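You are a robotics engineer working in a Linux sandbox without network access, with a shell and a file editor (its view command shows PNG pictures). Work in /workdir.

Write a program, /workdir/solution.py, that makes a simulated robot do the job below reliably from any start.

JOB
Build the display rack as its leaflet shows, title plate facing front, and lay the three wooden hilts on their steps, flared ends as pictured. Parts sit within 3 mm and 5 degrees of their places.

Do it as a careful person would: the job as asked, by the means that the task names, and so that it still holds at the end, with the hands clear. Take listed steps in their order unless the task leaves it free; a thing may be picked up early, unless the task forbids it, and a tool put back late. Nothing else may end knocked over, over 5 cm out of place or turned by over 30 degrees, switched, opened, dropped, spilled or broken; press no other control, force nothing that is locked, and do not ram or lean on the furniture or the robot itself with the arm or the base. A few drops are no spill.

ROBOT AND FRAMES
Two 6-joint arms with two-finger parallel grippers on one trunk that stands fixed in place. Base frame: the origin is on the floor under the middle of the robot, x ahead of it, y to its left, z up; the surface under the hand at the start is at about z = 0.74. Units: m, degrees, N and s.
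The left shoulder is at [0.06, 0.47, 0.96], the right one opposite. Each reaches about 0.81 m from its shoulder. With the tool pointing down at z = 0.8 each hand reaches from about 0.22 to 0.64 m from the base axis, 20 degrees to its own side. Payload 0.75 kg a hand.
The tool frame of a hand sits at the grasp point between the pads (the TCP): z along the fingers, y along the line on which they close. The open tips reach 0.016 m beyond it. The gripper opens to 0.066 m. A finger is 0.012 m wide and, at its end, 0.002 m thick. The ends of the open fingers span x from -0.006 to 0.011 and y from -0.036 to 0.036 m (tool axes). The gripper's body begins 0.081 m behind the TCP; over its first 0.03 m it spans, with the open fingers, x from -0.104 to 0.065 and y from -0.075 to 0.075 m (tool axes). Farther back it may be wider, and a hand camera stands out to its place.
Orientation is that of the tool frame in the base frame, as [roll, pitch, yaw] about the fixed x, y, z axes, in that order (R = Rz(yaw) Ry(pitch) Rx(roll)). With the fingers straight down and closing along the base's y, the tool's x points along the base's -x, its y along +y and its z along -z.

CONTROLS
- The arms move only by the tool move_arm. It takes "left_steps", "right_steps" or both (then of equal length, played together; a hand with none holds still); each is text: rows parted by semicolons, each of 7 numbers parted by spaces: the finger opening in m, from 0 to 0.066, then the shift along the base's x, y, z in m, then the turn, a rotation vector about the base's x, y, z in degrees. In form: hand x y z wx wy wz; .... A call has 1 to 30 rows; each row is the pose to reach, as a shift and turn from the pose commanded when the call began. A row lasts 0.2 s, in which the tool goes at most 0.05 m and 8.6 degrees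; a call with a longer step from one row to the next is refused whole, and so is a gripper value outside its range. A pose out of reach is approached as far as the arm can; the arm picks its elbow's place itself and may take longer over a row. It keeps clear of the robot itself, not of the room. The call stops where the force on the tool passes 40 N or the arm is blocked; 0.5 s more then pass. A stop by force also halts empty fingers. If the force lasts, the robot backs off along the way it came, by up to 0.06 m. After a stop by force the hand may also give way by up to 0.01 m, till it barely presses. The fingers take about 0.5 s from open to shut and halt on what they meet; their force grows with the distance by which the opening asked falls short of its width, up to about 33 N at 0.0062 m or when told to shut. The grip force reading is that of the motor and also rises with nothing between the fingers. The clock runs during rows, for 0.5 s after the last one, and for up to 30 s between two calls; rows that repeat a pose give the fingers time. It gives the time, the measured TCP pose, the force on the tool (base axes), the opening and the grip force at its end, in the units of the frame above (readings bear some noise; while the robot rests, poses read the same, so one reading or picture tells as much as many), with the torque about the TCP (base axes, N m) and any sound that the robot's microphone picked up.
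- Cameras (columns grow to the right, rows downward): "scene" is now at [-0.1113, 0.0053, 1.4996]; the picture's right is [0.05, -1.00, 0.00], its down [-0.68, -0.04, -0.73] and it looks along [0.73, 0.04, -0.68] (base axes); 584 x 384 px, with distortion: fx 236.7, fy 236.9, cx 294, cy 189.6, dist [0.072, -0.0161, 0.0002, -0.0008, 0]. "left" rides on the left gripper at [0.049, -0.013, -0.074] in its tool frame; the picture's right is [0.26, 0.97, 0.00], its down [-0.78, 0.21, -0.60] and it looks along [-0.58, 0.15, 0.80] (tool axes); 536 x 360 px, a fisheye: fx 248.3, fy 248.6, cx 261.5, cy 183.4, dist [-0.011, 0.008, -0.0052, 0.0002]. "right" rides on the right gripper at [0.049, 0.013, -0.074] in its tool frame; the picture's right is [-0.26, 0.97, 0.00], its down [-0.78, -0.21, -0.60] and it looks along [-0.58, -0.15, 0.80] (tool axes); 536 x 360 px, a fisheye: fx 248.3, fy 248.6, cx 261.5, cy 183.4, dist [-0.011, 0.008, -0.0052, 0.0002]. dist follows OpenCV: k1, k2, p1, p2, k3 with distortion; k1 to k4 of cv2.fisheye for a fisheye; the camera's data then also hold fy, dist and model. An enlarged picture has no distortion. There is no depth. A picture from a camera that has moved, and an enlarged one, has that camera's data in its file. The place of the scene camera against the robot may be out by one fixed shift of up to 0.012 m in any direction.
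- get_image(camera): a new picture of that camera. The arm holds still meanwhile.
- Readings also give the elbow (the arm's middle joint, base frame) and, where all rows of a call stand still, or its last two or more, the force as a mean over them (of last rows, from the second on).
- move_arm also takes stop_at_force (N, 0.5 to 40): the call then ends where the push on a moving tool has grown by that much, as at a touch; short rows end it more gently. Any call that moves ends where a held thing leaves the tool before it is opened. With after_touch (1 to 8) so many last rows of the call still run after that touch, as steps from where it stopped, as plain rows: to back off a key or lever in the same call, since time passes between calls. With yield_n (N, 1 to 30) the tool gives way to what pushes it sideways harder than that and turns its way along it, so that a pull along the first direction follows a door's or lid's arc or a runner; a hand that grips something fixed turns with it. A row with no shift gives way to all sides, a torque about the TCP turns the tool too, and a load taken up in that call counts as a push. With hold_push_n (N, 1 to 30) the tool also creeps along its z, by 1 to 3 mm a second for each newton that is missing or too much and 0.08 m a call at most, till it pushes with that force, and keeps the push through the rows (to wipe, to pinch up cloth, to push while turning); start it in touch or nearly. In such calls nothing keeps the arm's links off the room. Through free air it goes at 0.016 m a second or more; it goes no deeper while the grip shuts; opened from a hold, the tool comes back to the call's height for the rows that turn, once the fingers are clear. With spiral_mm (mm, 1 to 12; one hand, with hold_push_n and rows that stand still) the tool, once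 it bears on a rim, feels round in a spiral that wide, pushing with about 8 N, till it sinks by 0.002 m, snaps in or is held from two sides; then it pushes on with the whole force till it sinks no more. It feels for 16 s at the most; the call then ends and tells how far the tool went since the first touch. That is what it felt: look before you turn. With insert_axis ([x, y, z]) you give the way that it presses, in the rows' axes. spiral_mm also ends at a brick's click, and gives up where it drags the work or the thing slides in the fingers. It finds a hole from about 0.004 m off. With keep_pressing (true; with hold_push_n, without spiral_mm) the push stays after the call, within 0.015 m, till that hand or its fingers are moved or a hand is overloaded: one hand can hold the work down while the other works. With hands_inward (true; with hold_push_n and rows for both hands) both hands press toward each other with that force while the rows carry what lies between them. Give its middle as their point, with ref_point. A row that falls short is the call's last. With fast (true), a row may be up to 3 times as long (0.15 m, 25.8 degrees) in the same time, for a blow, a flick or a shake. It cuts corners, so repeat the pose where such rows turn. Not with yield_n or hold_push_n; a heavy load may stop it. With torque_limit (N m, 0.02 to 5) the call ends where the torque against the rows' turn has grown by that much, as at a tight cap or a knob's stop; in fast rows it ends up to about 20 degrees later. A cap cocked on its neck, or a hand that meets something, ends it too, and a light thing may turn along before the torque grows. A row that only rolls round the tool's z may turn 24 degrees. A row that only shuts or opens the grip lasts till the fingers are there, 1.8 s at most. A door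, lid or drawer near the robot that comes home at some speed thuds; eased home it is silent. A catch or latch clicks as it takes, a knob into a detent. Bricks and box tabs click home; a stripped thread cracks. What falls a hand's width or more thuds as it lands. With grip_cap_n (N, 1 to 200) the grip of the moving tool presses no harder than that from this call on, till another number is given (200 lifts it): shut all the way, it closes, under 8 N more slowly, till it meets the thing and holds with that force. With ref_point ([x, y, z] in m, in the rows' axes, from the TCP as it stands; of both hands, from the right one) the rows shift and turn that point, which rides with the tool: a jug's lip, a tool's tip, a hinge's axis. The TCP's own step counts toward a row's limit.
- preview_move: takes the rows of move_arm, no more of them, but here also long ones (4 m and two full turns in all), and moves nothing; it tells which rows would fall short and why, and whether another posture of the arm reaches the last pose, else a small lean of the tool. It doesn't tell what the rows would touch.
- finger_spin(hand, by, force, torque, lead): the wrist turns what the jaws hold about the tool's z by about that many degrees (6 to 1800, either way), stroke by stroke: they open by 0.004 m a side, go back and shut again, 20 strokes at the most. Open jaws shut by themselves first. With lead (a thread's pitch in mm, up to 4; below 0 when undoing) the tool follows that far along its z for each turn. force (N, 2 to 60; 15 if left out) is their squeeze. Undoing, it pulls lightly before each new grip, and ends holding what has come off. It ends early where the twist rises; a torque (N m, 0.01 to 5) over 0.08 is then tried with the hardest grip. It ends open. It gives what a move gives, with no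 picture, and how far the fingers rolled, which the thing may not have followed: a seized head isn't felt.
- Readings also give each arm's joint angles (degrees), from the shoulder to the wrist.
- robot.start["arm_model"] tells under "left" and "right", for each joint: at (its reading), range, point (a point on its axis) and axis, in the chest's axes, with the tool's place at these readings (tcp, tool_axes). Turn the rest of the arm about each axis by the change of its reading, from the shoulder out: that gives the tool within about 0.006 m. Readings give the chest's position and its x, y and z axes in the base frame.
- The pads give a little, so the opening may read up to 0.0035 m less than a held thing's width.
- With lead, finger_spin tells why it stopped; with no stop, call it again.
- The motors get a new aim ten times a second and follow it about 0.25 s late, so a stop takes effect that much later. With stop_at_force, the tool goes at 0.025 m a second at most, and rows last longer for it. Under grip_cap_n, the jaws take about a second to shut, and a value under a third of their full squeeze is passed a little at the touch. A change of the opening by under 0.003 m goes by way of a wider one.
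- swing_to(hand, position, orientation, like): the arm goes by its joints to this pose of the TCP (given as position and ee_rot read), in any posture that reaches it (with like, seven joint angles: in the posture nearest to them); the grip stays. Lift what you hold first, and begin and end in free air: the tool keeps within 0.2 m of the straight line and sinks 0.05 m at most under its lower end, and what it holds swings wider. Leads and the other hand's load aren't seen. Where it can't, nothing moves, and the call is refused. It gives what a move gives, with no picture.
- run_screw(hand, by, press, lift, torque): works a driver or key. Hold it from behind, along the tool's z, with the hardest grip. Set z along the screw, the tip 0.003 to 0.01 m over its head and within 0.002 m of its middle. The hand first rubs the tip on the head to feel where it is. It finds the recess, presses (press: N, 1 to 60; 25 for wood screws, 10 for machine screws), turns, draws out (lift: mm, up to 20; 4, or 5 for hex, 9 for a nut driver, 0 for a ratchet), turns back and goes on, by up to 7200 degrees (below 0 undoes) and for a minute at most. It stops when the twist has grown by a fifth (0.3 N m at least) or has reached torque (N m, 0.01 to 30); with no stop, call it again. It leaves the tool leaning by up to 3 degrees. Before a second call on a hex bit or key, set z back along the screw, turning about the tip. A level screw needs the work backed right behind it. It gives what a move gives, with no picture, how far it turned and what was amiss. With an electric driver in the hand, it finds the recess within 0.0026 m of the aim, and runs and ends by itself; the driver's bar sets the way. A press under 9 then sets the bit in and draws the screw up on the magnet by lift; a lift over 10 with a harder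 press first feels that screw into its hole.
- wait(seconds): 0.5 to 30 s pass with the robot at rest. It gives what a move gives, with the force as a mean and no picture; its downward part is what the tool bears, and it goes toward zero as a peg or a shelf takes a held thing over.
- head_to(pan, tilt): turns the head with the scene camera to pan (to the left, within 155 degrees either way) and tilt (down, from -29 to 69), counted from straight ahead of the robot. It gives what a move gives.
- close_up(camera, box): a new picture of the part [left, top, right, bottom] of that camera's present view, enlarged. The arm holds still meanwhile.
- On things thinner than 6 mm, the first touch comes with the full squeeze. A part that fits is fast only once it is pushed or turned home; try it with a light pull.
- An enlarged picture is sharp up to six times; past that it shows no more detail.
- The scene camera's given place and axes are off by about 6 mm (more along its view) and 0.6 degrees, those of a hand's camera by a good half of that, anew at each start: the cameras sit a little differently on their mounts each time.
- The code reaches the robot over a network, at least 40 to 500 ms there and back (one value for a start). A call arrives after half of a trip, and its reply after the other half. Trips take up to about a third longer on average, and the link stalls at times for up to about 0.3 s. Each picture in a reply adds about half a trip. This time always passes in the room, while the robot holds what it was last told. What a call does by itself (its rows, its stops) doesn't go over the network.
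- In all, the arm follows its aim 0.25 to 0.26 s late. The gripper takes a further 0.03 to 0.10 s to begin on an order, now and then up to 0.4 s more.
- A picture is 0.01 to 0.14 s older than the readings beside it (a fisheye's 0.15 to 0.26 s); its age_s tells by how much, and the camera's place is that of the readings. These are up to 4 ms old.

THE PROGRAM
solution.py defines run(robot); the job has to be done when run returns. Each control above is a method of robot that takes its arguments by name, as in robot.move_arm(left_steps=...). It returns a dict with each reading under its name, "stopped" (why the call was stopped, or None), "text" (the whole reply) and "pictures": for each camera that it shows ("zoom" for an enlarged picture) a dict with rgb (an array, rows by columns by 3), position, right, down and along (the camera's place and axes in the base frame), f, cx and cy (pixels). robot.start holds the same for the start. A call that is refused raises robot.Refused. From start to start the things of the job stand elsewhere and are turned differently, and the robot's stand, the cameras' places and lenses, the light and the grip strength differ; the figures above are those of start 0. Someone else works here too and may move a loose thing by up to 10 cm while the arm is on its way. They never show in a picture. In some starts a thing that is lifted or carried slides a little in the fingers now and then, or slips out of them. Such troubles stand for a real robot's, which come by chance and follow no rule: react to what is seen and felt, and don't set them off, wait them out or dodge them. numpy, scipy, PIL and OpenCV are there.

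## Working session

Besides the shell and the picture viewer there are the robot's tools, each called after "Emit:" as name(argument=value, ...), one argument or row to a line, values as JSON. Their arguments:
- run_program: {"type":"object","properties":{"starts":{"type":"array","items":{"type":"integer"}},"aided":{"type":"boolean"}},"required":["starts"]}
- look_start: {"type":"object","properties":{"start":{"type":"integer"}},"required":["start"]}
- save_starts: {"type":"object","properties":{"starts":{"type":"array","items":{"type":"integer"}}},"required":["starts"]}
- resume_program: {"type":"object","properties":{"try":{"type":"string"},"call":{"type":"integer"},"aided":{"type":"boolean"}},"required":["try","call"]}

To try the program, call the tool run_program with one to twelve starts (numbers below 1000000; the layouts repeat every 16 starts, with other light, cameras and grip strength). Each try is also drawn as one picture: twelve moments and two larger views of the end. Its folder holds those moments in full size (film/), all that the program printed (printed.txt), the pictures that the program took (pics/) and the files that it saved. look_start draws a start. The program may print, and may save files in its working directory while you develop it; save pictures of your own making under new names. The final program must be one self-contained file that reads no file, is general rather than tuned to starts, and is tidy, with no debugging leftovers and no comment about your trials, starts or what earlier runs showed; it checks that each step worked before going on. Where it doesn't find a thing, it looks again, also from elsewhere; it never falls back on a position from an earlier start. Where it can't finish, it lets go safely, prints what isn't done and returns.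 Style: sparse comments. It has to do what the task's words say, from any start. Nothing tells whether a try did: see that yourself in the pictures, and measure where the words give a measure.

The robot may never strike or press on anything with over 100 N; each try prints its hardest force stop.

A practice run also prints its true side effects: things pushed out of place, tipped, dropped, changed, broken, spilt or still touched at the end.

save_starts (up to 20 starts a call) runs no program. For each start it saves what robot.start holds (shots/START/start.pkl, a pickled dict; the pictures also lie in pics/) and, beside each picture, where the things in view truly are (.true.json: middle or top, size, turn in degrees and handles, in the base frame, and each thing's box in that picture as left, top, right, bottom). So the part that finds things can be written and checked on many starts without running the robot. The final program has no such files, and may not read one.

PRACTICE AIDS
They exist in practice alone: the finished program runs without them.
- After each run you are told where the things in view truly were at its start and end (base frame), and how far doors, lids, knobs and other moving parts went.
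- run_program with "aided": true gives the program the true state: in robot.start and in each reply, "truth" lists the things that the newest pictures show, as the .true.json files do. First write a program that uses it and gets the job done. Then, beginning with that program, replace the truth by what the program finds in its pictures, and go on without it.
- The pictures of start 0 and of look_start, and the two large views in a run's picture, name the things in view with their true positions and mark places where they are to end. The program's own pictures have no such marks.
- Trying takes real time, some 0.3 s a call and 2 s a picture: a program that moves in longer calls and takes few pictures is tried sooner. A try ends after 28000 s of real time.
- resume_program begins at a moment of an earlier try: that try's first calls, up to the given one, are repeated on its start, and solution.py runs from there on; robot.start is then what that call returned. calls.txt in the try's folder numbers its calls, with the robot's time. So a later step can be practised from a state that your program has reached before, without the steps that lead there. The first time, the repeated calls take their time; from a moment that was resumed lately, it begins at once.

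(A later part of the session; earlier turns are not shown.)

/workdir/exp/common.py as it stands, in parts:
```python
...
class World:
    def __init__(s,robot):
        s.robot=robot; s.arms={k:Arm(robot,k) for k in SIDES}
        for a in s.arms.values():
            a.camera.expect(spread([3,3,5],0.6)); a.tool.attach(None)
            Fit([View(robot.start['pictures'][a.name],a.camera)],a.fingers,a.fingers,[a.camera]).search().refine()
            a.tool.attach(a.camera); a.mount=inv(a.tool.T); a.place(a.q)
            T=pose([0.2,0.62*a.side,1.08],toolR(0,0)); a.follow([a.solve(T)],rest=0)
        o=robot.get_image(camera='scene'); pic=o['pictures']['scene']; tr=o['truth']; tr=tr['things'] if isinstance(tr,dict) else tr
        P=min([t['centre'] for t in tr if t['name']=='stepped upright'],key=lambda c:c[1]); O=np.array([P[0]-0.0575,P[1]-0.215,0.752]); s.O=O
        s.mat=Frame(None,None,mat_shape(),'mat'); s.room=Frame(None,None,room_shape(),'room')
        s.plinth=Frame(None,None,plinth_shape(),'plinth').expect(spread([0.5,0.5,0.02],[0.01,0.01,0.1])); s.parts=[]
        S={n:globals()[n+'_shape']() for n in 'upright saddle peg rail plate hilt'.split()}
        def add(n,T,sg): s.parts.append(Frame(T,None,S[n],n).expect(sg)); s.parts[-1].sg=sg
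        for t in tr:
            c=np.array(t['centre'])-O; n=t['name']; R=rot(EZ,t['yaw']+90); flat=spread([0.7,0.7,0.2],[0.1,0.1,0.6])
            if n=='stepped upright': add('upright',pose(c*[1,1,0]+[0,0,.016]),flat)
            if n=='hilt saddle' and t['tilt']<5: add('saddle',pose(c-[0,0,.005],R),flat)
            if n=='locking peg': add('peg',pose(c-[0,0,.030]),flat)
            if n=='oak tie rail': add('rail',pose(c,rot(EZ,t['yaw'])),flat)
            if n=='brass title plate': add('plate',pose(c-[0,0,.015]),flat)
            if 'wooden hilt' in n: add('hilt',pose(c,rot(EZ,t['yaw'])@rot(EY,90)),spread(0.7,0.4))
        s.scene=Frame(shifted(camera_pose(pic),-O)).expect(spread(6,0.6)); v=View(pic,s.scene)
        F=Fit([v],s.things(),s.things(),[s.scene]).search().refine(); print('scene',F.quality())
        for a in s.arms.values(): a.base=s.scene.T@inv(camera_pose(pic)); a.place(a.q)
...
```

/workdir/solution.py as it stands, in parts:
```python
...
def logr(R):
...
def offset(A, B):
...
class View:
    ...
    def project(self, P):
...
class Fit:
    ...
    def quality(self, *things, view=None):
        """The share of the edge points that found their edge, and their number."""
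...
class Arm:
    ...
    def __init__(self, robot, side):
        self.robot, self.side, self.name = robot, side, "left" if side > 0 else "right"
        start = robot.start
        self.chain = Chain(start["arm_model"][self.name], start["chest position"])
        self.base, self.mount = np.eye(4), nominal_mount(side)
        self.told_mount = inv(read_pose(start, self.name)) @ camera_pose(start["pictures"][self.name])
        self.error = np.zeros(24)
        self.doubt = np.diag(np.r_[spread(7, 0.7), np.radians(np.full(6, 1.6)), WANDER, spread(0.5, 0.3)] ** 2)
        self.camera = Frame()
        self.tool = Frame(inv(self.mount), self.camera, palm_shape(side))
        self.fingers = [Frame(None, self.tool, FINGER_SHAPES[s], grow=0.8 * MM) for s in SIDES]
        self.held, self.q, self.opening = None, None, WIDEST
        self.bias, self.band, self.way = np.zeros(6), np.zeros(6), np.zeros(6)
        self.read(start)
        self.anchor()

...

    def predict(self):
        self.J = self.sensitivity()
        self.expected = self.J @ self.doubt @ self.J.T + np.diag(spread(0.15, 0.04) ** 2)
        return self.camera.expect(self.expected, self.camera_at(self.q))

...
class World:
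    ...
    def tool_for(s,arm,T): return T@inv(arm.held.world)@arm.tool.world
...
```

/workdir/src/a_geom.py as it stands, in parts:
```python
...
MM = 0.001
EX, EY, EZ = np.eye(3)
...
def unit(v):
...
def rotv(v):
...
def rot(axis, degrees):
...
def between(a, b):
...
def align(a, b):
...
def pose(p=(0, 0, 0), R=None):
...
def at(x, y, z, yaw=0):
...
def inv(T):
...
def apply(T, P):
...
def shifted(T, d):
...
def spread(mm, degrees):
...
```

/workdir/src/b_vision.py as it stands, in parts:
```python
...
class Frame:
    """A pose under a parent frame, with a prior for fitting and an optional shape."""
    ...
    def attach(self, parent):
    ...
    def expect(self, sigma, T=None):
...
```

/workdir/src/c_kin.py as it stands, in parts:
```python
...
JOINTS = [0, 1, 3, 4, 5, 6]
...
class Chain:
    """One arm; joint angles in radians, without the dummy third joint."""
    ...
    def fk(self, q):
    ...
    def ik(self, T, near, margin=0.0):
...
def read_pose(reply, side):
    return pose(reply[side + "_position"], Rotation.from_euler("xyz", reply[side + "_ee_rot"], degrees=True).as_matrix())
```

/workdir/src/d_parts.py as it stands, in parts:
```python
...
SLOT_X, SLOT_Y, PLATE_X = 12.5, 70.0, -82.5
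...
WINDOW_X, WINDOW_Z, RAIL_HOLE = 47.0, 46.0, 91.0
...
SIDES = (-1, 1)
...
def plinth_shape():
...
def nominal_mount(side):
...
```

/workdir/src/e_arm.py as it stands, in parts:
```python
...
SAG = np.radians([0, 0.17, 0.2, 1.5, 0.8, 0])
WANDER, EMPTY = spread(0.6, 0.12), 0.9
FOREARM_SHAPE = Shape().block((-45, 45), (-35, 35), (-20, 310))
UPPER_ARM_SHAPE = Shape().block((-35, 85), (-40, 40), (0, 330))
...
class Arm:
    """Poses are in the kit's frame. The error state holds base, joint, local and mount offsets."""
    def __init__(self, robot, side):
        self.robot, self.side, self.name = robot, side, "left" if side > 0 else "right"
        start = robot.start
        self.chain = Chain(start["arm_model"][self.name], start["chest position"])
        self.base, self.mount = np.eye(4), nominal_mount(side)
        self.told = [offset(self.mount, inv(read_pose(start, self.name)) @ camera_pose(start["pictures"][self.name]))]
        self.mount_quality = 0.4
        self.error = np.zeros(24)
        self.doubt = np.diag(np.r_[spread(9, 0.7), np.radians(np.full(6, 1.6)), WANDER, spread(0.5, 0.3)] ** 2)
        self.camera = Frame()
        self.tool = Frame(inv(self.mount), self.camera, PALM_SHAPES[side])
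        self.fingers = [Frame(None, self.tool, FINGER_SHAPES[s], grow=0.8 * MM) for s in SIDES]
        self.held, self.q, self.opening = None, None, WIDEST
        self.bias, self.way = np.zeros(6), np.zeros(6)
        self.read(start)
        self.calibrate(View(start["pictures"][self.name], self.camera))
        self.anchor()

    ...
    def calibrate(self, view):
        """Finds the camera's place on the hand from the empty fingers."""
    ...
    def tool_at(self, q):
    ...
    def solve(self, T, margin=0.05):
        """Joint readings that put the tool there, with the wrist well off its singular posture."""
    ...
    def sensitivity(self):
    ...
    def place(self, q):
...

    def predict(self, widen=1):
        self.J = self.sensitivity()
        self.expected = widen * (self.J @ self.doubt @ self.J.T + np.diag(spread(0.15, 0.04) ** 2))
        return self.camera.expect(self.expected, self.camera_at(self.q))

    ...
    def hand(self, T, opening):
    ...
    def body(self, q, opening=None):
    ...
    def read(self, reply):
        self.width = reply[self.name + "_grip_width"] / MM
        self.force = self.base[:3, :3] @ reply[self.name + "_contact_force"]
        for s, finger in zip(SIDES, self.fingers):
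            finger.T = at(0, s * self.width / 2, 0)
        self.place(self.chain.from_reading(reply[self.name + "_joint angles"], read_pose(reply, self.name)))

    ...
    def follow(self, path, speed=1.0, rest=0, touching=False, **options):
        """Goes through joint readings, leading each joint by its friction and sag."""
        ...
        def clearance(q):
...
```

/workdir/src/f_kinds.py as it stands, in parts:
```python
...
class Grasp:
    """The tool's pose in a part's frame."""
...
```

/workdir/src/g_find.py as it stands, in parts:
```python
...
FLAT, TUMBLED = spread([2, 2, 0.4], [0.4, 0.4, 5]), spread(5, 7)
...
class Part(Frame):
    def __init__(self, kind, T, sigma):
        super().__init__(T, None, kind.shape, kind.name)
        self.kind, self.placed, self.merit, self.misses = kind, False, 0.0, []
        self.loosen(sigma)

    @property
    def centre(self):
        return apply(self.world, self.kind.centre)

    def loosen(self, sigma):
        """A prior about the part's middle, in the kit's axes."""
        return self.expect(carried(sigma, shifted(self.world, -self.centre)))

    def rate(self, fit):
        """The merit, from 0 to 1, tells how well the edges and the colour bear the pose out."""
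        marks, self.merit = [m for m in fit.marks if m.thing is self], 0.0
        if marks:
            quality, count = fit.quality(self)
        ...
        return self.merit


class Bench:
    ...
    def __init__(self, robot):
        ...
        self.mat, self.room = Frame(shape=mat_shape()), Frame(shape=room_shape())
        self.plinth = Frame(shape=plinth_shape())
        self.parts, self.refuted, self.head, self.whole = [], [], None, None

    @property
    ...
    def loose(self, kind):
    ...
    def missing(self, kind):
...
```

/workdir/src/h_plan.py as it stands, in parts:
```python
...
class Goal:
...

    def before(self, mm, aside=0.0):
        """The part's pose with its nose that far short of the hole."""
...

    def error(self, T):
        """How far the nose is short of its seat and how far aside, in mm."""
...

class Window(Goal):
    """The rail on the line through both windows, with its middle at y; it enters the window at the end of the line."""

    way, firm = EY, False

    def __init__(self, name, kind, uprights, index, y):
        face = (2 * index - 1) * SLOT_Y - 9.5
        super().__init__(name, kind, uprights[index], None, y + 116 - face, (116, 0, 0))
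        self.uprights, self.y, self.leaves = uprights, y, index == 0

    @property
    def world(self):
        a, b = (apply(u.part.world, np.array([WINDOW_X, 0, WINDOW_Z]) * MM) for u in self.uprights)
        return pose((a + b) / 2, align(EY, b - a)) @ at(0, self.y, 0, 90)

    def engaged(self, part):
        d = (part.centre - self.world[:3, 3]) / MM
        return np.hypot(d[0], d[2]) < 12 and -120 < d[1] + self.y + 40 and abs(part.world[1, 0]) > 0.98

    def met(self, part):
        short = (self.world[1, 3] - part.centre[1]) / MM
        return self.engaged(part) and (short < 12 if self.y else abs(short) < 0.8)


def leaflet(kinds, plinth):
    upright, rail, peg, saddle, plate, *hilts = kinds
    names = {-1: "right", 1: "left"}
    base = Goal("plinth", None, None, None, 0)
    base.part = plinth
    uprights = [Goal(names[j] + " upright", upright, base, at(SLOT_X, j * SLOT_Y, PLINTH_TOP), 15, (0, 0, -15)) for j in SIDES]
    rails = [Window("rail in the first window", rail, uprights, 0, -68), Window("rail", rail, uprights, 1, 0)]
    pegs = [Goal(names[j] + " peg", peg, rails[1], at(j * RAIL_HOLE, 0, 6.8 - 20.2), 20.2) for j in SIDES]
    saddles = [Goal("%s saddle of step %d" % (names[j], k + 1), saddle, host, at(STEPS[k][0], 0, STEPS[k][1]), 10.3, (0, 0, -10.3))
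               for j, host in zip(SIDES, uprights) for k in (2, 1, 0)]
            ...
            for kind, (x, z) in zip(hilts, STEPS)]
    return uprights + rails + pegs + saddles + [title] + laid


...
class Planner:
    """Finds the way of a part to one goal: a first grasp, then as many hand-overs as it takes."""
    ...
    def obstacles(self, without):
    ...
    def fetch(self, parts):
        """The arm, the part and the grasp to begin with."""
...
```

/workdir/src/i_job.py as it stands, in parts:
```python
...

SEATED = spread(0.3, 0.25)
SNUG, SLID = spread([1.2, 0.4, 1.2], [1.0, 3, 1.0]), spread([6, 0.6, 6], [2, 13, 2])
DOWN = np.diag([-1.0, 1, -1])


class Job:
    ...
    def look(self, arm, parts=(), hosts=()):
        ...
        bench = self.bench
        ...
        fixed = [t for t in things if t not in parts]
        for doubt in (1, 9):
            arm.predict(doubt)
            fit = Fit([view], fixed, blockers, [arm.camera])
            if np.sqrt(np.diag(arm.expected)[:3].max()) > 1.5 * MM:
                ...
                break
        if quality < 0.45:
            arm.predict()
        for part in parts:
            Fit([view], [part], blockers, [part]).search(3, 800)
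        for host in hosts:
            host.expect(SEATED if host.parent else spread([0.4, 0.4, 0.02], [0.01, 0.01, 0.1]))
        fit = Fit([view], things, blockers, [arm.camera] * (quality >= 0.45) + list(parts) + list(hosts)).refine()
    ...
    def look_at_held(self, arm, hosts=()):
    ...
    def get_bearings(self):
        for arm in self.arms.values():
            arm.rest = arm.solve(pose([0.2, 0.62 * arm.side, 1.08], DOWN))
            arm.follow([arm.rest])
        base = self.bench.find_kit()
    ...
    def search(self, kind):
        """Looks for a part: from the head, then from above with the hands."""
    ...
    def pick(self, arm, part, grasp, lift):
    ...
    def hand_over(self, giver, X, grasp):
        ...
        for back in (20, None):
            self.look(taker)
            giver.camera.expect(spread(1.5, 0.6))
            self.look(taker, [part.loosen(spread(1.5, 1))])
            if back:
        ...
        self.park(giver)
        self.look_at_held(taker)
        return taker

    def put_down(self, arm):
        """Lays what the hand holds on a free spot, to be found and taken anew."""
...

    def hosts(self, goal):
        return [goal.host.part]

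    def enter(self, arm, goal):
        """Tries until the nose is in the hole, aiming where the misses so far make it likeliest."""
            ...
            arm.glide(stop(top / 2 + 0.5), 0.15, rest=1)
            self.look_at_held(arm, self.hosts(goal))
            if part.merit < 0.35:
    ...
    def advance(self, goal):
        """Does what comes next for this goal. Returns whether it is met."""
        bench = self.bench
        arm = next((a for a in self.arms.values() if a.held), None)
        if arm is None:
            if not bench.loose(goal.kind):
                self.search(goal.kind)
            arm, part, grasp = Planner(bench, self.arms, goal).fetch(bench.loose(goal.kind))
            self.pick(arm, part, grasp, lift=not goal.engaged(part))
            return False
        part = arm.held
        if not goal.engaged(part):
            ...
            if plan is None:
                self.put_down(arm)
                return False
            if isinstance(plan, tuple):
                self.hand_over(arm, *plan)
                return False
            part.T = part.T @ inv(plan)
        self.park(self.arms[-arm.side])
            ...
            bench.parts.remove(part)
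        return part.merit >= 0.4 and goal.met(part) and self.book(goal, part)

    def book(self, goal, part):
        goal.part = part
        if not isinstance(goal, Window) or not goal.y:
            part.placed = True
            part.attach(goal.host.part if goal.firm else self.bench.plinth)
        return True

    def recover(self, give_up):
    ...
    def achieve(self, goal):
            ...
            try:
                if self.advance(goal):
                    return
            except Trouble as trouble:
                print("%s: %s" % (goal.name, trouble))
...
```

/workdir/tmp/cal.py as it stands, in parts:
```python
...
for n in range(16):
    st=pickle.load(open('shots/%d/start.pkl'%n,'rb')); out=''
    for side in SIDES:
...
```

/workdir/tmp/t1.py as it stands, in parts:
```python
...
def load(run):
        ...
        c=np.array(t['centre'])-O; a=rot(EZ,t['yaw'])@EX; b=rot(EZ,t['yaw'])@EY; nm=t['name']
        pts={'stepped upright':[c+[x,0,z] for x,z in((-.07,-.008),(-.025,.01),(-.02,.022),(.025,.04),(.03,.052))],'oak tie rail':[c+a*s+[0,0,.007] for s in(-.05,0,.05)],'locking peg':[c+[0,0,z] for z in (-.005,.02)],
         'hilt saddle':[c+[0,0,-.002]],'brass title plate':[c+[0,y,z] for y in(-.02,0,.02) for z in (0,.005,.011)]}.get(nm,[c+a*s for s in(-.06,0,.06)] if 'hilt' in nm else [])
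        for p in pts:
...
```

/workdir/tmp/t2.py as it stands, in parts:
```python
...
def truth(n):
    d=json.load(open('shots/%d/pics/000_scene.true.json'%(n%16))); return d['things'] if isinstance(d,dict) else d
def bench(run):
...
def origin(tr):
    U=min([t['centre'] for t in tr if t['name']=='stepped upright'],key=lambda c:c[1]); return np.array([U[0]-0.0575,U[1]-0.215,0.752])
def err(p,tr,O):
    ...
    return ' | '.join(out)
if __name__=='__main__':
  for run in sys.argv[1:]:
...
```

```bash
cd /workdir && python3 - <<'E'
p='src/e_arm.py'; s=open(p).read()
s=s.replace("""    def predict(self, widen=1):
        self.J = self.sensitivity()
        self.expected = widen * (self.J @ self.doubt @ self.J.T + np.diag(spread(0.15, 0.04) ** 2))
""","""    def predict(self):
        self.J = self.sensitivity()
        self.expected = self.J @ self.doubt @ self.J.T + np.diag(spread(0.15, 0.04) ** 2)
""")
s=s.replace("""        self.read(start)
        self.calibrate(""","""        self.rest = self.solve(pose([0.2, 0.62 * side, 1.08], DOWN))
        self.read(start)
        self.calibrate(""")
s=s.replace("WANDER, EMPTY = spread(0.6, 0.12), 0.9","WANDER, EMPTY = spread(0.6, 0.12), 0.9\nDOWN = np.diag([-1.0, 1, -1])")
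open(p,'w').write(s)

p='src/i_job.py'; s=open(p).read()
s=s.replace("DOWN = np.diag([-1.0, 1, -1])\n","")
s=s.replace("SEATED = spread(0.3, 0.25)\n","")
s=s.replace("            arm.rest = arm.solve(pose([0.2, 0.62 * arm.side, 1.08], DOWN))\n","")
s=s.replace("""        for doubt in (1, 9):
            arm.predict(doubt)
""","""        doubt = arm.doubt
        for arm.doubt in (doubt, 9 * doubt):
            arm.predict()
""")
s=s.replace("""        if quality < 0.45:
            arm.predict()
""","""        if quality < 0.45:
            arm.doubt = doubt
            arm.predict()
""")
s=s.replace("host.expect(SEATED if host.parent else spread([0.4, 0.4, 0.02], [0.01, 0.01, 0.1]))","host.expect(host.play)")
s=s.replace("""    def hosts(self, goal):
        return [goal.host.part]

""","")
s=s.replace("self.hosts(goal)","goal.hosts")
s=s.replace("""            self.look(taker)
            giver.camera.expect(spread(1.5, 0.6))
""","")
s=s.replace("""        return part.merit >= 0.4 and goal.met(part) and self.book(goal, part)

    def book(self, goal, part):
        goal.part = part
        if not isinstance(goal, Window) or not goal.y:
            part.placed = True
            part.attach(goal.host.part if goal.firm else self.bench.plinth)
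        return True
""","""        elif goal.met(part):
            goal.book(part)
""")
s=s.replace("""        \"\"\"Does what comes next for this goal. Returns whether it is met.\"\"\"
        bench = self.bench
""","""        \"\"\"Does what comes next for this goal.\"\"\"
        bench = self.bench
""")
s=s.replace("""            if not bench.loose(goal.kind):
                self.search(goal.kind)
            arm, part, grasp = Planner(bench, self.arms, goal).fetch(bench.loose(goal.kind))
            self.pick(arm, part, grasp, lift=not goal.engaged(part))
            return False
""","""            arm, part, grasp = Planner(bench, self.arms, goal).fetch(bench.loose(goal.kind))
            return self.pick(arm, part, grasp, lift=not goal.engaged(part))
""")
s=s.replace("""                self.put_down(arm)
                return False
            if isinstance(plan, tuple):
                self.hand_over(arm, *plan)
                return False
""","""                return self.put_down(arm)
            if isinstance(plan, tuple):
                return self.hand_over(arm, *plan)
""")
s=s.replace("""        self.look_at_held(taker)
        return taker
""","""        self.look_at_held(taker)
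""")
s=s.replace("""                if self.advance(goal):
                    return
""","""                if not self.bench.loose(goal.kind):
                    self.search(goal.kind)
                self.advance(goal.stage(self.bench.loose(goal.kind)))
                if goal.part:
                    return
""")
open(p,'w').write(s)

p='src/h_plan.py'; s=open(p).read()
s=s.replace("""    def before(self, mm, aside=0.0):""","""    @property
    def hosts(self):
        return [self.host.part]

    def stage(self, parts):
        return self

    def book(self, part):
        self.part, part.placed, part.play = part, True, spread([0.3 if self.firm else 1.5, 0.3, 0.3], 0.25)
        part.attach(self.host.part)

    def before(self, mm, aside=0.0):""")
a=s.index('class Window(Goal)'); b=s.index('def leaflet(')
s=s[:a]+'''class Window(Goal):
    """The rail on the line through both windows: first balanced in the right one, then centred."""

    way, firm = EY, False

    def __init__(self, kind, base, uprights, first=None):
        self.uprights, self.first, self.leaves = uprights, first, first is None
        self.y, face = (0, SLOT_Y - 9.5) if first else (-68, -SLOT_Y - 9.5)
        super().__init__("rail", kind, base, at(0, self.y, 0, 90), self.y + 116 - face, (116, 0, 0))

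    @property
    def world(self):
        a, b = (apply(u.world, np.array([WINDOW_X, 0, WINDOW_Z]) * MM) for u in self.hosts)
        return pose((a + b) / 2, align(EY, b - a)) @ self.seat

    @property
    def hosts(self):
        return [u.part for u in self.uprights]

    def stage(self, parts):
        return self if self.engaged(parts[0]) and parts[0].centre[1] > -0.085 else self.first

    def engaged(self, part):
        ends = apply(part.world, np.outer(SIDES, self.nose))
        a, b = ends[np.argsort(ends[:, 1])]
        window = apply(self.hosts[0].world, np.array([WINDOW_X, 0, WINDOW_Z]) * MM)
        return a[1] < window[1] < b[1] + 6 * MM and np.linalg.norm(np.cross(window - a, unit(b - a))) < 5 * MM

    def met(self, part):
        return self.first and self.engaged(part) and np.linalg.norm((part.centre - self.world[:3, 3]) * [0.4, 1, 0.4]) < 0.9 * MM


'''+s[b:]
s=s.replace("""    rails = [Window("rail in the first window", rail, uprights, 0, -68), Window("rail", rail, uprights, 1, 0)]
""","""    tie = Window(rail, base, uprights, Window(rail, base, uprights))
""").replace("rails[1]","tie").replace("uprights + rails + pegs","uprights + [tie] + pegs")
open(p,'w').write(s)
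p='src/g_find.py'; s=open(p).read()
s=s.replace("""        self.plinth = Frame(shape=plinth_shape())
""","""        self.plinth = Frame(shape=plinth_shape())
        self.plinth.play = spread([0.4, 0.4, 0.02], [0.01, 0.01, 0.1])
""")
open(p,'w').write(s)
E
cat > tmp/sim.py <<'E'
"""kinematic dry run of the job on the true layouts, no vision"""
from dev import *
import time
def truth(n):
    d=json.load(open('shots/%d/pics/000_scene.true.json'%(n%16))); return d['things'] if isinstance(d,dict) else d
def toolinfo(T):
    z=T[:3,2]; return 'tilt %2.0f az %4.0f camz %.1f'%(between(z,-EZ),np.degrees(np.arctan2(z[1],z[0])),(T@nominal_mount(1))[2,2])
class Fake:
    def __init__(s,n):
        s.start=pickle.load(open('shots/%d/start.pkl'%n,'rb')); s.t=0; s.calls=0; s.job=None; s.worst=[]
        s.ch={k:Chain(s.start['arm_model'][k],s.start['chest position']) for k in ('left','right')}
        s.q={k:np.radians(np.array(s.start[k+'_joint angles'])[JOINTS]) for k in s.ch}; s.w={k:0.066 for k in s.ch}; s.catch={k:0 for k in s.ch}
    def reply(s):
        r={'stopped':None,'time':s.t}; s.calls+=1
        for k in s.ch:
            T=s.ch[k].fk(s.q[k]); r[k+'_position']=T[:3,3]; r[k+'_ee_rot']=Rotation.from_matrix(T[:3,:3]).as_euler('xyz',degrees=True)
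            r[k+'_joint angles']=np.degrees(np.insert(s.q[k],2,0)); r[k+'_grip_width']=max(s.w[k],s.catch[k]); r[k+'_contact_force']=np.zeros(3)
        return r
    def swing_to(s,**k): return s.reply()
    def move_arm(s,**k):
        for side in s.ch:
            if side+'_steps' in k:
                A=s.ch[side].fk(s.q[side]); rows=[np.array(r.split(),float) for r in k[side+'_steps'].split(';')]; s.t+=0.2*len(rows)+0.8
                for r in rows:
                    T=pose(A[:3,3]+r[1:4],rotv(np.radians(r[4:]))@A[:3,:3]); q=s.ch[side].ik(T,s.q[side],-0.01); s.w[side]=r[0]
                    if q is None or np.abs(q-s.q[side]).max()>0.8: print('   !! row unreachable/jump',side,None if q is None else np.degrees(q-s.q[side]))
                    if q is not None: s.q[side]=q
        return s.reply()
Arm.calibrate=lambda s,v:None
Arm.lead=lambda s,q,w:np.zeros(6)
class F: views=[None]
def look(self,arm,parts=(),hosts=()):
    self.robot.t+=0.5; self.robot.looks=getattr(self.robot,'looks',0)+1
    for p in parts:
        p.merit=0.8
        g=getattr(self,'seating',None)
        if g is not None and g.firm and p.parent is not None and g.error(p.world)[0]<0: p.T=inv(p.parent.world)@shifted(p.world,g.way*g.error(p.world)[0]*MM)
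    return F
Job.look=look
_close=Job.close_on
def close_on(self,arm,part,grasp):
    self.robot.catch[arm.name]=(grasp.width-1)*MM; _close(self,arm,part,grasp)
    LINE.append('%s[%s w%.0f p%s]'%(arm.name[0].upper(),toolinfo(arm.tool.world),grasp.width,(apply(grasp.T,[0.003,0,0.013])*1000).round().astype(int)))
Job.close_on=close_on
_set=Job.set_in
def set_in(self,arm,goal):
    g=Grasp(inv(arm.held.world)@arm.tool.world,arm.width+1); T=goal.world@g.T; q=arm.solve(T,0)
    LINE.append('-> %s bend %.2f wrist %.2f room %.1f'%(toolinfo(T),q[2]-.2,q[4],self.obstacles(arm).clearance(arm.hand(T,g.opening-4))*1000))
    self.seating=goal; _set(self,arm,goal); self.seating=None
Job.set_in=set_in
def build(n):
    r=Fake(n); j=Job(r); tr=truth(n); U=min([t['centre'] for t in tr if t['name']=='stepped upright'],key=lambda c:c[1]); O=np.array([U[0]-0.0575,U[1]-0.215,0.752])
    K={k.name:k for k in j.bench.kinds}
    def add(name,R,c): k=K[name]; j.bench.parts.append(Part(k,pose(c-R@k.centre,R),FLAT))
    for t in tr:
        c=np.array(t['centre'])-O; n=t['name']; R=rot(EZ,t['yaw']+90)
        if n=='stepped upright': add('upright',np.eye(3),c)
        if n=='hilt saddle': add('saddle',R@rot(EX if t['tilt']>80 else EY,t['tilt']),c)
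        if n=='locking peg': add('peg',R,c)
        if n=='oak tie rail': add('rail',rot(EZ,t['yaw']),c)
        if 'wooden hilt' in n: add(n.replace('wooden ',''),rot(EZ,t['yaw'])@rot(EY,90),c)
    for k in j.bench.kinds:
        if j.bench.missing(k) and k.homes: j.bench.parts.append(Part(k,k.homes[0],FLAT))
    for a in j.arms.values(): a.follow([a.rest])
    for a in j.arms.values(): a.base=pose(-O); a.place(a.q)
    return j
if __name__=='__main__':
  for n in map(int,sys.argv[1:]):
    j=build(n); print('== layout',n)
    for g in j.goals:
        LINE=[]; t=time.time(); t0=j.robot.t
        try: j.achieve(g)
        except Trouble as e: print('FAILED',e,LINE); break
        print('%-16s %4.1fs %3.0f'%(g.name.replace(' of step','')[:16],time.time()-t,j.robot.t-t0),' '.join(LINE),flush=True)
    print('sim',j.robot.t,'calls',j.robot.calls,'looks',j.robot.looks)
E
./py tmp/sim.py 1 2>&1 | tail -40
```

```text
== layout 1
right upright     4.6s  39 L[tilt 45 az    0 camz -1.0 w19 p[-49   0  14]] -> tilt 45 az    0 camz -1.0 bend 0.69 wrist 1.03 room 9.0
left upright      1.9s  33 L[tilt 15 az    0 camz -0.9 w19 p[ 8  0 37]] -> tilt 15 az    0 camz -0.9 bend 0.99 wrist 1.00 room 30.0
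rail: the rail doesn't go in
rail: the rail doesn't go in
Traceback (most recent call last):
  File "/workdir/tmp/sim.py", line 72, in <module>
    try: j.achieve(g)
         ~~~~~~~~~^^^
  File "i_job.py", line 374, in achieve
  File "i_job.py", line 120, in search
  File "i_job.py", line 95, in survey
  File "g_find.py", line 169, in photograph
  File "g_find.py", line 138, in zooms
AttributeError: 'NoneType' object has no attribute 'project'
```

```bash
cd /workdir && cat > tmp/s2.py <<'E'
import sys; sys.path.insert(0,'/workdir/tmp')
import sim; from sim import *
sim.LINE=[]
j=build(1)
for g in j.goals[:2]: j.achieve(g)
_i=Arm.inch
def inch(s,T,p,w,**k):
    q=s.q; _i(s,T,p,w,**k); print(s.way,np.degrees(s.q-q),(T-s.tool.world)[:3,3]*1000)
Arm.inch=inch
g=j.goals[2]
for i in range(2): j.advance(g.stage(j.bench.loose(g.kind))); print(sim.LINE)
E
./py tmp/s2.py 2>&1 | head -12 | cut -c1-400
```

```text
['L[tilt 45 az    0 camz -1.0 w19 p[-49   0  14]]', '-> tilt 45 az    0 camz -1.0 bend 0.69 wrist 1.03 room 9.0', 'L[tilt 15 az    0 camz -0.9 w19 p[ 8  0 37]]', '-> tilt 15 az    0 camz -0.9 bend 0.99 wrist 1.00 room 30.0', 'R[tilt 15 az  -44 camz -0.9 w24 p[-60   0   0]]']
[ 1.  1. -1. -1.  1.  1.] [ 0.38  0.19 -0.5  -0.08  0.2   0.49] [ 0.7  -0.27  0.51]
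[ 1.  1. -1. -1.  1.  1.] [ 0.24  0.13 -0.33 -0.05  0.13  0.3 ] [ 0.69 -0.27  0.51]
[ 1.  1. -1. -1.  1.  1.] [ 0.1   0.05 -0.11 -0.02  0.03  0.12] [ 0.69 -0.27  0.51]
[ 1.  1. -1. -1.  1.  1.] [ 0.38  0.19 -0.5  -0.08  0.2   0.49] [ 0.7  -0.27  0.51]
[ 1.  1. -1. -1.  1.  1.] [ 0.24  0.13 -0.33 -0.05  0.13  0.3 ] [ 0.69 -0.27  0.51]
[ 1.  1. -1. -1.  1.  1.] [ 0.1   0.05 -0.11 -0.02  0.03  0.12] [ 0.69 -0.27  0.51]
[ 1.  1. -1. -1.  1.  1.] [ 0.38  0.19 -0.5  -0.08  0.2   0.49] [ 0.7  -0.27  0.51]
[ 1.  1. -1. -1.  1.  1.] [ 0.24  0.13 -0.33 -0.05  0.13  0.3 ] [ 0.69 -0.27  0.51]
[ 1.  1. -1. -1.  1.  1.] [ 0.1   0.05 -0.11 -0.02  0.03  0.12] [ 0.69 -0.27  0.51]
[ 1.  1. -1. -1.  1.  1.] [ 0.38  0.19 -0.5  -0.08  0.2   0.49] [ 0.71 -0.27  0.51]
[ 1.  1. -1. -1.  1.  1.] [ 0.24  0.13 -0.33 -0.05  0.13  0.3 ] [ 0.69 -0.27  0.51]
```

```bash
cd /workdir && sed -i 's/Arm.lead=lambda s,q,w:np.zeros(6)/Arm.lead=lambda s,q,w:s.bias/' tmp/sim.py && ./py tmp/sim.py 1 2>&1 | tail -40
```

```text
== layout 1
right upright     3.7s  39 L[tilt 45 az   -0 camz -1.0 w19 p[-49   0  14]] -> tilt 45 az    0 camz -1.0 bend 0.69 wrist 1.03 room 8.8
left upright      1.8s  33 L[tilt 15 az   -0 camz -0.9 w19 p[ 8  0 37]] -> tilt 15 az    0 camz -0.9 bend 0.99 wrist 1.00 room 30.0
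rail              6.0s  83 R[tilt 15 az  -44 camz -0.9 w24 p[-60   0   0]] -> tilt 15 az   90 camz -0.9 bend 0.90 wrist 1.10 room 30.0 R[tilt 45 az   90 camz -1.0 w24 p[-104    0    0]] -> tilt 45 az   90 camz -1.0 bend 1.15 wrist 0.87 room 15.4
right peg         8.9s  96 L[tilt 45 az   29 camz -1.0 w15 p[ 0 -1 52]] R[tilt 76 az   14 camz -0.3 w21 p[ 0  1 22]] -> tilt 45 az   90 camz -1.0 bend 1.12 wrist 0.87 room 3.2
left peg          2.7s  41 L[tilt 45 az  -58 camz -1.0 w15 p[ 1  0 52]] -> tilt 45 az  -90 camz -1.0 bend 1.16 wrist 0.92 room 5.2
right saddle 3    2.6s  46 R[tilt 30 az   59 camz -1.0 w16 p[14  0  7]] -> tilt 30 az   -0 camz -1.0 bend 0.96 wrist 0.97 room 3.0
right saddle 2    2.8s  56 L[tilt 45 az -100 camz -1.0 w16 p[-1  0  5]] -> tilt 45 az   -0 camz -1.0 bend 0.48 wrist 1.11 room 3.2
right saddle 1    2.1s  44 L[tilt 45 az  151 camz -1.0 w16 p[1 0 5]] -> tilt 45 az   -0 camz -1.0 bend 0.71 wrist 1.06 room 3.1
left saddle 3     2.0s  41 L[tilt 45 az   70 camz -1.0 w42 p[ 0  0 10]] -> tilt 45 az  -90 camz -1.0 bend 1.08 wrist 0.94 room 4.1
left saddle 2     1.3s  40 L[tilt 15 az -152 camz -0.9 w16 p[0 0 5]] -> tilt 15 az   -0 camz -0.9 bend 1.01 wrist 1.05 room 3.0
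left saddle 1     1.2s  33 L[tilt 30 az   39 camz -1.0 w16 p[1 0 5]] -> tilt 30 az   -0 camz -1.0 bend 1.40 wrist 0.74 room 3.0
title plate       2.4s  40 L[tilt 15 az  -90 camz -0.9 w3 p[ 0  0 20]] -> tilt 15 az  -90 camz -0.9 bend 1.13 wrist 0.85 room 7.9
cream hilt        2.2s  41 R[tilt 15 az   90 camz -0.9 w33 p[ 6  0 -5]] -> tilt 21 az   46 camz -0.9 bend 1.02 wrist 0.80 room 20.9
red hilt          2.8s  34 R[tilt 30 az   90 camz -1.0 w33 p[ 5  0 -6]] -> tilt 33 az   66 camz -0.9 bend 1.03 wrist 0.65 room 11.8
brown hilt        2.2s  34 R[tilt 45 az   90 camz -1.0 w33 p[ 4  0 -7]] -> tilt 47 az   75 camz -0.9 bend 0.92 wrist 0.67 room 8.6
sim 707.9000000000008 calls 338 looks 117
```

```bash
cd /workdir && cat > exp/debug.py <<'E'


import pickle, time, traceback
np.set_printoptions(precision=2,suppress=True,linewidth=220)
RESUME=None; STOP_AFTER=None
LOG=[]; STATES={}; OUT=open('trace.txt','w')
def say(*a): print(*a,file=OUT,flush=True)
class Wrap:
    def __init__(s,r,n=0): s.r=r; s.start=r.start; s.Refused=r.Refused; s.n=n; s.t=0; s.pic=0
    def __getattr__(s,n):
        def f(**k):
            o=getattr(s.r,n)(**k); s.n+=1; s.t=o.get('time',s.t); s.last=o
            LOG.append((s.n,n,k,{a:b for a,b in o.items() if a not in('pictures','text')}))
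            snd=[l for l in o['text'].split('\n') if 'sound' in l.lower() or 'hear' in l.lower()]
            if snd: say('   SOUND',s.n,snd)
            return o
        return f
def overlay(view,marks,gain=1.3):
    im=np.ascontiguousarray((255*(view.rgb/255.)**(1/gain)).astype(np.uint8)[...,::-1])
    for m in marks:
        uv=view.project(apply(m.thing.world,m.P)); sup=getattr(m,'support',np.zeros(len(m)))
        for p,s in zip(uv,sup): cv2.circle(im,(int(p[0]*16),int(p[1]*16)),11,(0,255,0) if s>0.4 else (0,0,255),-1,cv2.LINE_AA,4)
    return im
def mmdeg(d): return np.r_[d[:3]*1000,np.degrees(d[3:])].round(1)
def diff(A,B): return np.r_[(B-A)[:3,3]*1000,np.degrees(logr(B[:3,:3]@A[:3,:3].T))]
def toolinfo(T): z=T[:3,2]; return 'tilt %2.0f az %4.0f camz %.1f'%(between(z,-EZ),np.degrees(np.arctan2(z[1],z[0])),(T@nominal_mount(1))[2,2])
def patch(cls):
    def deco(f):
        old=getattr(cls,f.__name__); setattr(cls,f.__name__,lambda self,*a,**k:f(old,self,*a,**k))
    return deco
@patch(Job)
def look(old,self,arm,parts=(),hosts=()):
    t=time.process_time(); before=[p.world@pose(p.kind.centre) for p in parts]; rel=[p.T for p in parts]; hb=[h.world for h in hosts]; c0=arm.camera.T
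    fit=old(self,arm,parts,hosts); n=self.robot.n
    s='  look %d %s q%.2f/%d cam %s'%(n,arm.name[0],*fit.quality(),mmdeg(offset(c0,arm.camera.T)))
    for p,T in zip(parts,rel): C=pose(p.kind.centre); s+=' | %s %.2f/%d %s'%(p.name,p.merit,fit.quality(p)[1],mmdeg(offset(T@C,p.T@C)))
    for h,T in zip(hosts,hb): s+=' | host %.2f/%d %s'%(*fit.quality(h),diff(T,h.world)[:3].round(1))
    say(s,'%.1fs'%(time.process_time()-t)); cv2.imwrite('o_%04d.jpg'%n,overlay(fit.views[0],fit.marks),[1,88])
    return fit
@patch(Job)
def close_on(old,self,arm,part,grasp):
    T=part.world@grasp.T; say(' close_on',self.robot.n,arm.name,part.name,toolinfo(T),'at',(apply(grasp.T,[0.003,0,0.013])*1000).round(),'w',grasp.width,'centre',(part.centre*1000).round(1))
    try: old(self,arm,part,grasp)
    finally: say('   closed',self.robot.n,'width %.1f'%arm.width,'off',diff(T,arm.tool.world))
@patch(Job)
def set_in(old,self,arm,goal):
    T=arm.tool_for(goal.world); q=arm.solve(T,0); self.goal=goal; self.pushes=0; self.tries=0
    say(' set_in',self.robot.n,goal.name,arm.name,toolinfo(T),None if q is None else np.degrees(q).round()); part=arm.held
    old(self,arm,goal); say('   result',diff(goal.world,part.world),'merit %.2f'%part.merit)
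    SUM.append('%d/%d'%(self.pushes,self.tries))
@patch(Arm)
def inch(old,self,T,point,way,**k):
    j=JOB[0]; g=j.goal; want=T@inv(self.tool.T)@self.held.T; w0=self.way; q0=self.q; old(self,T,point,way,**k)
    e=g.error(self.held.world); ew=g.error(want)
    j.pushes+=bool(k); j.tries+=abs(ew[0]-g.depth-4)<0.01
    say('   %s %d h %.1f->%.1f aim %s err %s rot %s dq %s F %s'%('PUSH' if k else 'inch',j.robot.n,ew[0]-g.depth,e[0]-g.depth,ew[1].round(1),(e[1]-ew[1]).round(2),diff(want,self.held.world)[3:],(np.degrees(self.q-q0)*w0)[:3],self.force.round()))
@patch(Job)
def drive_home(old,self,arm,goal):
    r=old(self,arm,goal); say('   home',self.robot.n,r,diff(goal.world,arm.held.world),'w %.1f'%arm.width); return r
@patch(Job)
def hand_over(old,self,giver,X,grasp): say(' hand_over',self.robot.n,(X[:3,3]*1000).round(),toolinfo(giver.tool_for(X))); SUM.append('H'); old(self,giver,X,grasp)
@patch(Job)
def put_down(old,self,arm): say(' put_down',self.robot.n); SUM.append('PUT'); old(self,arm)
@patch(Job)
def search(old,self,kind): say(' search',self.robot.n,kind.name); SUM.append('SEARCH'); old(self,kind)
@patch(Job)
def sight(old,self,arm,part):
    r=old(self,arm,part)
    if not r: say('   NOT AS EXPECTED',part.merit); SUM.append('moved')
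    return r
@patch(Job)
def recover(old,self,*a): say(' RECOVER',self.robot.n,traceback.format_exc().strip().split('\n')[-1],[a.width for a in self.arms.values()]); SUM.append('T'); old(self,*a)
@patch(Bench)
def hunt(old,self,*a,**k):
    n=len(self.parts); t=time.process_time(); old(self,*a,**k)
    say('  hunt %.1fs'%(time.process_time()-t),k,[(p.name,round(p.merit,2),(p.centre*1000).round().astype(int).tolist(),round(between(p.world[:3,2],EZ))) for p in self.parts[n:]])
ARM=('base','mount','error','doubt','told','bias','way','aim','q','opening','width','mount_quality')
def snapshot(j):
    b=j.bench; fr=[None,b.plinth,j.arms[1].camera,j.arms[-1].camera]+b.parts
    return dict(parts=[(p.name,p.T,fr.index(p.parent),p.placed,getattr(p,'play',None)) for p in b.parts],plinth=b.plinth.T,head=(b.head.T,b.head.cov),
        whole=dict(f=b.whole.f[0],fy=b.whole.f[1],cx=b.whole.c[0],cy=b.whole.c[1],model=b.whole.model,dist=b.whole.k,shape=b.whole.rgb.shape),
        arms={s:({k:copy.deepcopy(getattr(a,k)) for k in ARM},a.tool.T,fr.index(a.held)) for s,a in j.arms.items()},goals=[fr.index(g.part) if g.part in fr else 0 for g in j.goals])
def restore(j,st):
    b=j.bench; K={k.name:k for k in b.kinds}; b.parts=[Part(K[p[0]],p[1],FLAT) for p in st['parts']]; fr=[None,b.plinth,j.arms[1].camera,j.arms[-1].camera]+b.parts
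    for p,d in zip(b.parts,st['parts']): p.parent,p.placed,p.play,p.merit=fr[d[2]],d[3],d[4],0.8
    b.plinth.T=st['plinth']; b.head=Frame(st['head'][0]); b.head.cov=st['head'][1]; b.whole=View(dict(st['whole'],rgb=np.zeros(st['whole']['shape'],np.uint8)),b.head)
    for s,(d,T,h) in st['arms'].items():
        a=j.arms[s]; a.__dict__.update(d); a.tool.T=T; a.held=fr[h]; a.place(a.q)
        for sd,f in zip(SIDES,a.fingers): f.T=at(0,sd*a.width/2,0)
    for g,i in zip(j.goals,st['goals']): g.part=fr[i]
@patch(Job)
def advance(old,self,goal):
    STATES[self.robot.n]=snapshot(self); pickle.dump(STATES,open('states.pkl','wb')); say('-- state',self.robot.n,goal.name,'t=%.0f'%self.robot.t); old(self,goal)
class Done(BaseException): pass
@patch(Job)
def achieve(old,self,goal):
    if goal.part: return
    SUM.clear(); say('=====',goal.name,self.robot.n)
    try: old(self,goal)
    finally: ALL.append('%s: %s'%(goal.name.replace(' saddle of step ','').replace('right','R').replace('left','L'),' '.join(SUM)))
    if STOP_AFTER and goal.name==STOP_AFTER: raise Done
SUM=[]; ALL=[]; JOB=[]
@patch(Job)
def __init__(old,self,robot):
    if RESUME:
        keep=Arm.anchor,Arm.calibrate; Arm.anchor=lambda s:None; Arm.calibrate=lambda s,v:None; robot.start=RESUME['start']
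    old(self,robot); JOB.append(self)
    if RESUME: Arm.anchor,Arm.calibrate=keep; restore(self,RESUME['state']); self.get_bearings=lambda:None
_run=run
def run(robot):
    robot=Wrap(robot,RESUME['call'] if RESUME else 0); t=time.time()
    st=dict(robot.start); st['pictures']={k:dict(p,rgb=np.zeros((8,8,3),np.uint8)) for k,p in st.get('pictures',{}).items()}; STATES['start']=RESUME['start'] if RESUME else st
    try: _run(robot)
    except Done: pass
    except Exception: say(traceback.format_exc()); print(traceback.format_exc()[-900:])
    finally:
        pickle.dump(LOG,open('log.pkl','wb')); print(' | '.join(ALL)); print('calls',robot.n,'sim %.0f real %.0f cpu %.0f'%(robot.t,time.time()-t,time.process_time()))
        if JOB: pickle.dump([(p.name,p.centre,p.world) for p in JOB[0].bench.parts],open('end.pkl','wb'))
E
cat > mk.py <<'E'
"""./py mk.py [stop=NAME] [resume=RUN:CALL] [extra files]: debug build"""
import sys,glob,pickle,base64,zlib
s=''.join(open(f).read() for f in sorted(glob.glob('/workdir/src/*.py')))+open('/workdir/exp/debug.py').read()
for a in sys.argv[1:]:
    if a.startswith('stop='): s+='\nSTOP_AFTER=%r\n'%a[5:]
    elif a.startswith('resume='):
        run,call=a[7:].split(':'); S=pickle.load(open('/workdir/runs/%s/states.pkl'%run,'rb'))
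        s+='\nimport base64,zlib\nRESUME=pickle.loads(zlib.decompress(base64.b64decode(%r)))\n'%base64.b64encode(zlib.compress(pickle.dumps(dict(start=S['start'],state=S[int(call)],call=int(call)))))
    else: s+=open(a).read()
compile(s,'solution.py','exec'); open('/workdir/solution.py','w').write(s)
E
(./py tmp/sim.py 0 2 3 4 5 6 7 8 > tmp/o1.txt 2>&1 &); ./py tmp/sim.py 10 11 12 13 14 15 9 > tmp/o2.txt 2>&1; cat tmp/o1.txt tmp/o2.txt | grep -v "^left\|^right saddle\|hilt\|^title" | cut -c1-330
```

```text
== layout 0
right upright     3.5s  38 L[tilt 30 az   -0 camz -1.0 w19 p[ 8  0 37]] -> tilt 30 az    0 camz -1.0 bend 0.68 wrist 1.04 room 30.0
rail              5.1s  69 R[tilt 45 az   58 camz -1.0 w24 p[104   0   0]] -> tilt 45 az   90 camz -1.0 bend 1.20 wrist 0.88 room 15.9 R[tilt 45 az   90 camz -1.0 w24 p[-104    0    0]] -> tilt 45 az   90 camz -1.0 bend 1.00 wrist 0.85 room 15.4
right peg        12.0s  93 L[tilt 45 az   72 camz -1.0 w15 p[ 0  1 52]] R[tilt 71 az   29 camz -0.3 w11 p[ 0 -1 36]] -> tilt 60 az   90 camz -0.9 bend 1.07 wrist 0.89 room 5.6
sim 665.1000000000004 calls 331 looks 117
== layout 2
right upright: the right arm finds no clear way
right upright: the right arm finds no clear way
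right upright: the right arm finds no clear way
right upright: the right arm finds no clear way
Traceback (most recent call last):
  File "/workdir/tmp/sim.py", line 72, in <module>
    try: j.achieve(g)
         ~~~~~~~~~^^^
  File "i_job.py", line 374, in achieve
  File "i_job.py", line 120, in search
  File "i_job.py", line 95, in survey
  File "g_find.py", line 169, in photograph
  File "g_find.py", line 138, in zooms
AttributeError: 'NoneType' object has no attribute 'project'
== layout 10
right upright     5.3s  40 L[tilt 45 az    0 camz -1.0 w19 p[-14   0  24]] -> tilt 45 az    0 camz -1.0 bend 0.55 wrist 1.05 room 5.6
rail              6.2s  82 R[tilt 15 az  -56 camz -0.9 w24 p[-42   0   0]] -> tilt 15 az   90 camz -0.9 bend 0.82 wrist 1.13 room 22.3 R[tilt 45 az   90 camz -1.0 w24 p[-104    0    0]] -> tilt 45 az   90 camz -1.0 bend 1.15 wrist 0.87 room 15.5
right peg         8.9s  87 L[tilt 45 az -125 camz -1.0 w15 p[-1  1 52]] R[tilt 74 az   28 camz -0.3 w11 p[ 1 -1 36]] -> tilt 60 az   90 camz -0.9 bend 1.20 wrist 0.95 room 5.6
sim 713.1000000000007 calls 337 looks 117
== layout 11
right upright     5.6s  39 L[tilt 45 az    0 camz -1.0 w19 p[ 9  0 37]] -> tilt 45 az    0 camz -1.0 bend 0.65 wrist 0.93 room 19.4
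rail              6.5s  70 R[tilt 45 az   63 camz -1.0 w24 p[-78   0   0]] -> tilt 45 az   90 camz -1.0 bend 0.81 wrist 0.99 room 16.1 R[tilt 45 az   90 camz -1.0 w24 p[-104    0    0]] -> tilt 45 az   90 camz -1.0 bend 0.64 wrist 1.00 room 15.5
right peg        12.2s  96 L[tilt 45 az   34 camz -1.0 w15 p[-1  0 52]] R[tilt 80 az   13 camz -0.2 w21 p[ 1  0 22]] -> tilt 45 az   90 camz -1.0 bend 0.57 wrist 1.02 room 3.2
sim 785.5000000000006 calls 362 looks 125
== layout 12
right upright: the left arm finds no clear way
right upright: the left arm finds no clear way
right upright: the left arm finds no clear way
right upright: the left arm finds no clear way
right upright: the left arm finds no clear way
right upright: the left arm finds no clear way
right upright: the left arm finds no clear way
FAILED the right upright isn't in place []
Traceback (most recent call last):
  File "/workdir/tmp/sim.py", line 75, in <module>
    print('sim',j.robot.t,'calls',j.robot.calls,'looks',j.robot.looks)
                                                        ^^^^^^^^^^^^^
AttributeError: 'Fake' object has no attribute 'looks'
```

```bash
cd /workdir && cat > tmp/s2.py <<'E'
import sys; sys.path.insert(0,'/workdir/tmp')
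import sim; from sim import *
sim.LINE=[]
_r=Arm.route
def route(s,goal,ob,opening=None,**k):
    try: return _r(s,goal,ob,opening,**k)
    except Trouble:
        print(s.name,np.degrees(s.q),np.degrees(goal),s.tool.world[:3,3],s.tool_at(goal)[:3,3],toolinfo(s.tool_at(goal)))
        for q in (s.q,goal): print([round(ob.clearance([b],0.08)*1000,1) for b in s.body(q,opening)])
        print(sim.LINE)
        raise SystemExit
Arm.route=route
j=build(int(sys.argv[1]))
for g in j.goals: j.achieve(g)
E
./py tmp/s2.py 2 | cut -c1-400; ./py tmp/s2.py 12 | cut -c1-400
```

```text
right [-46.94 -28.96 113.56  -0.03  95.43 -46.92] [ 44.7   21.12  82.66  28.89  58.26 123.92] [-0.21 -0.53  0.33] [-0.03  0.05  0.23] tilt 32 az   96 camz -1.0
[80.0, 80.0, 80.0, 80.0, 80.0]
[np.float64(6.4), np.float64(6.4), np.float64(36.8), 80.0, 80.0]
['L[tilt 45 az   -0 camz -1.0 w19 p[-14   0  24]]']
left [-46.97 -29.04 113.55   0.01  95.51 -47.02] [23.   54.19 42.43  5.85 97.2  23.03] [-0.26  0.66  0.33] [0.08 0.28 0.11] tilt 15 az -180 camz -0.9
[80.0, 80.0, 80.0, 80.0, 80.0]
[np.float64(6.4), np.float64(6.4), np.float64(59.4), 80.0, np.float64(51.6)]
[]
```

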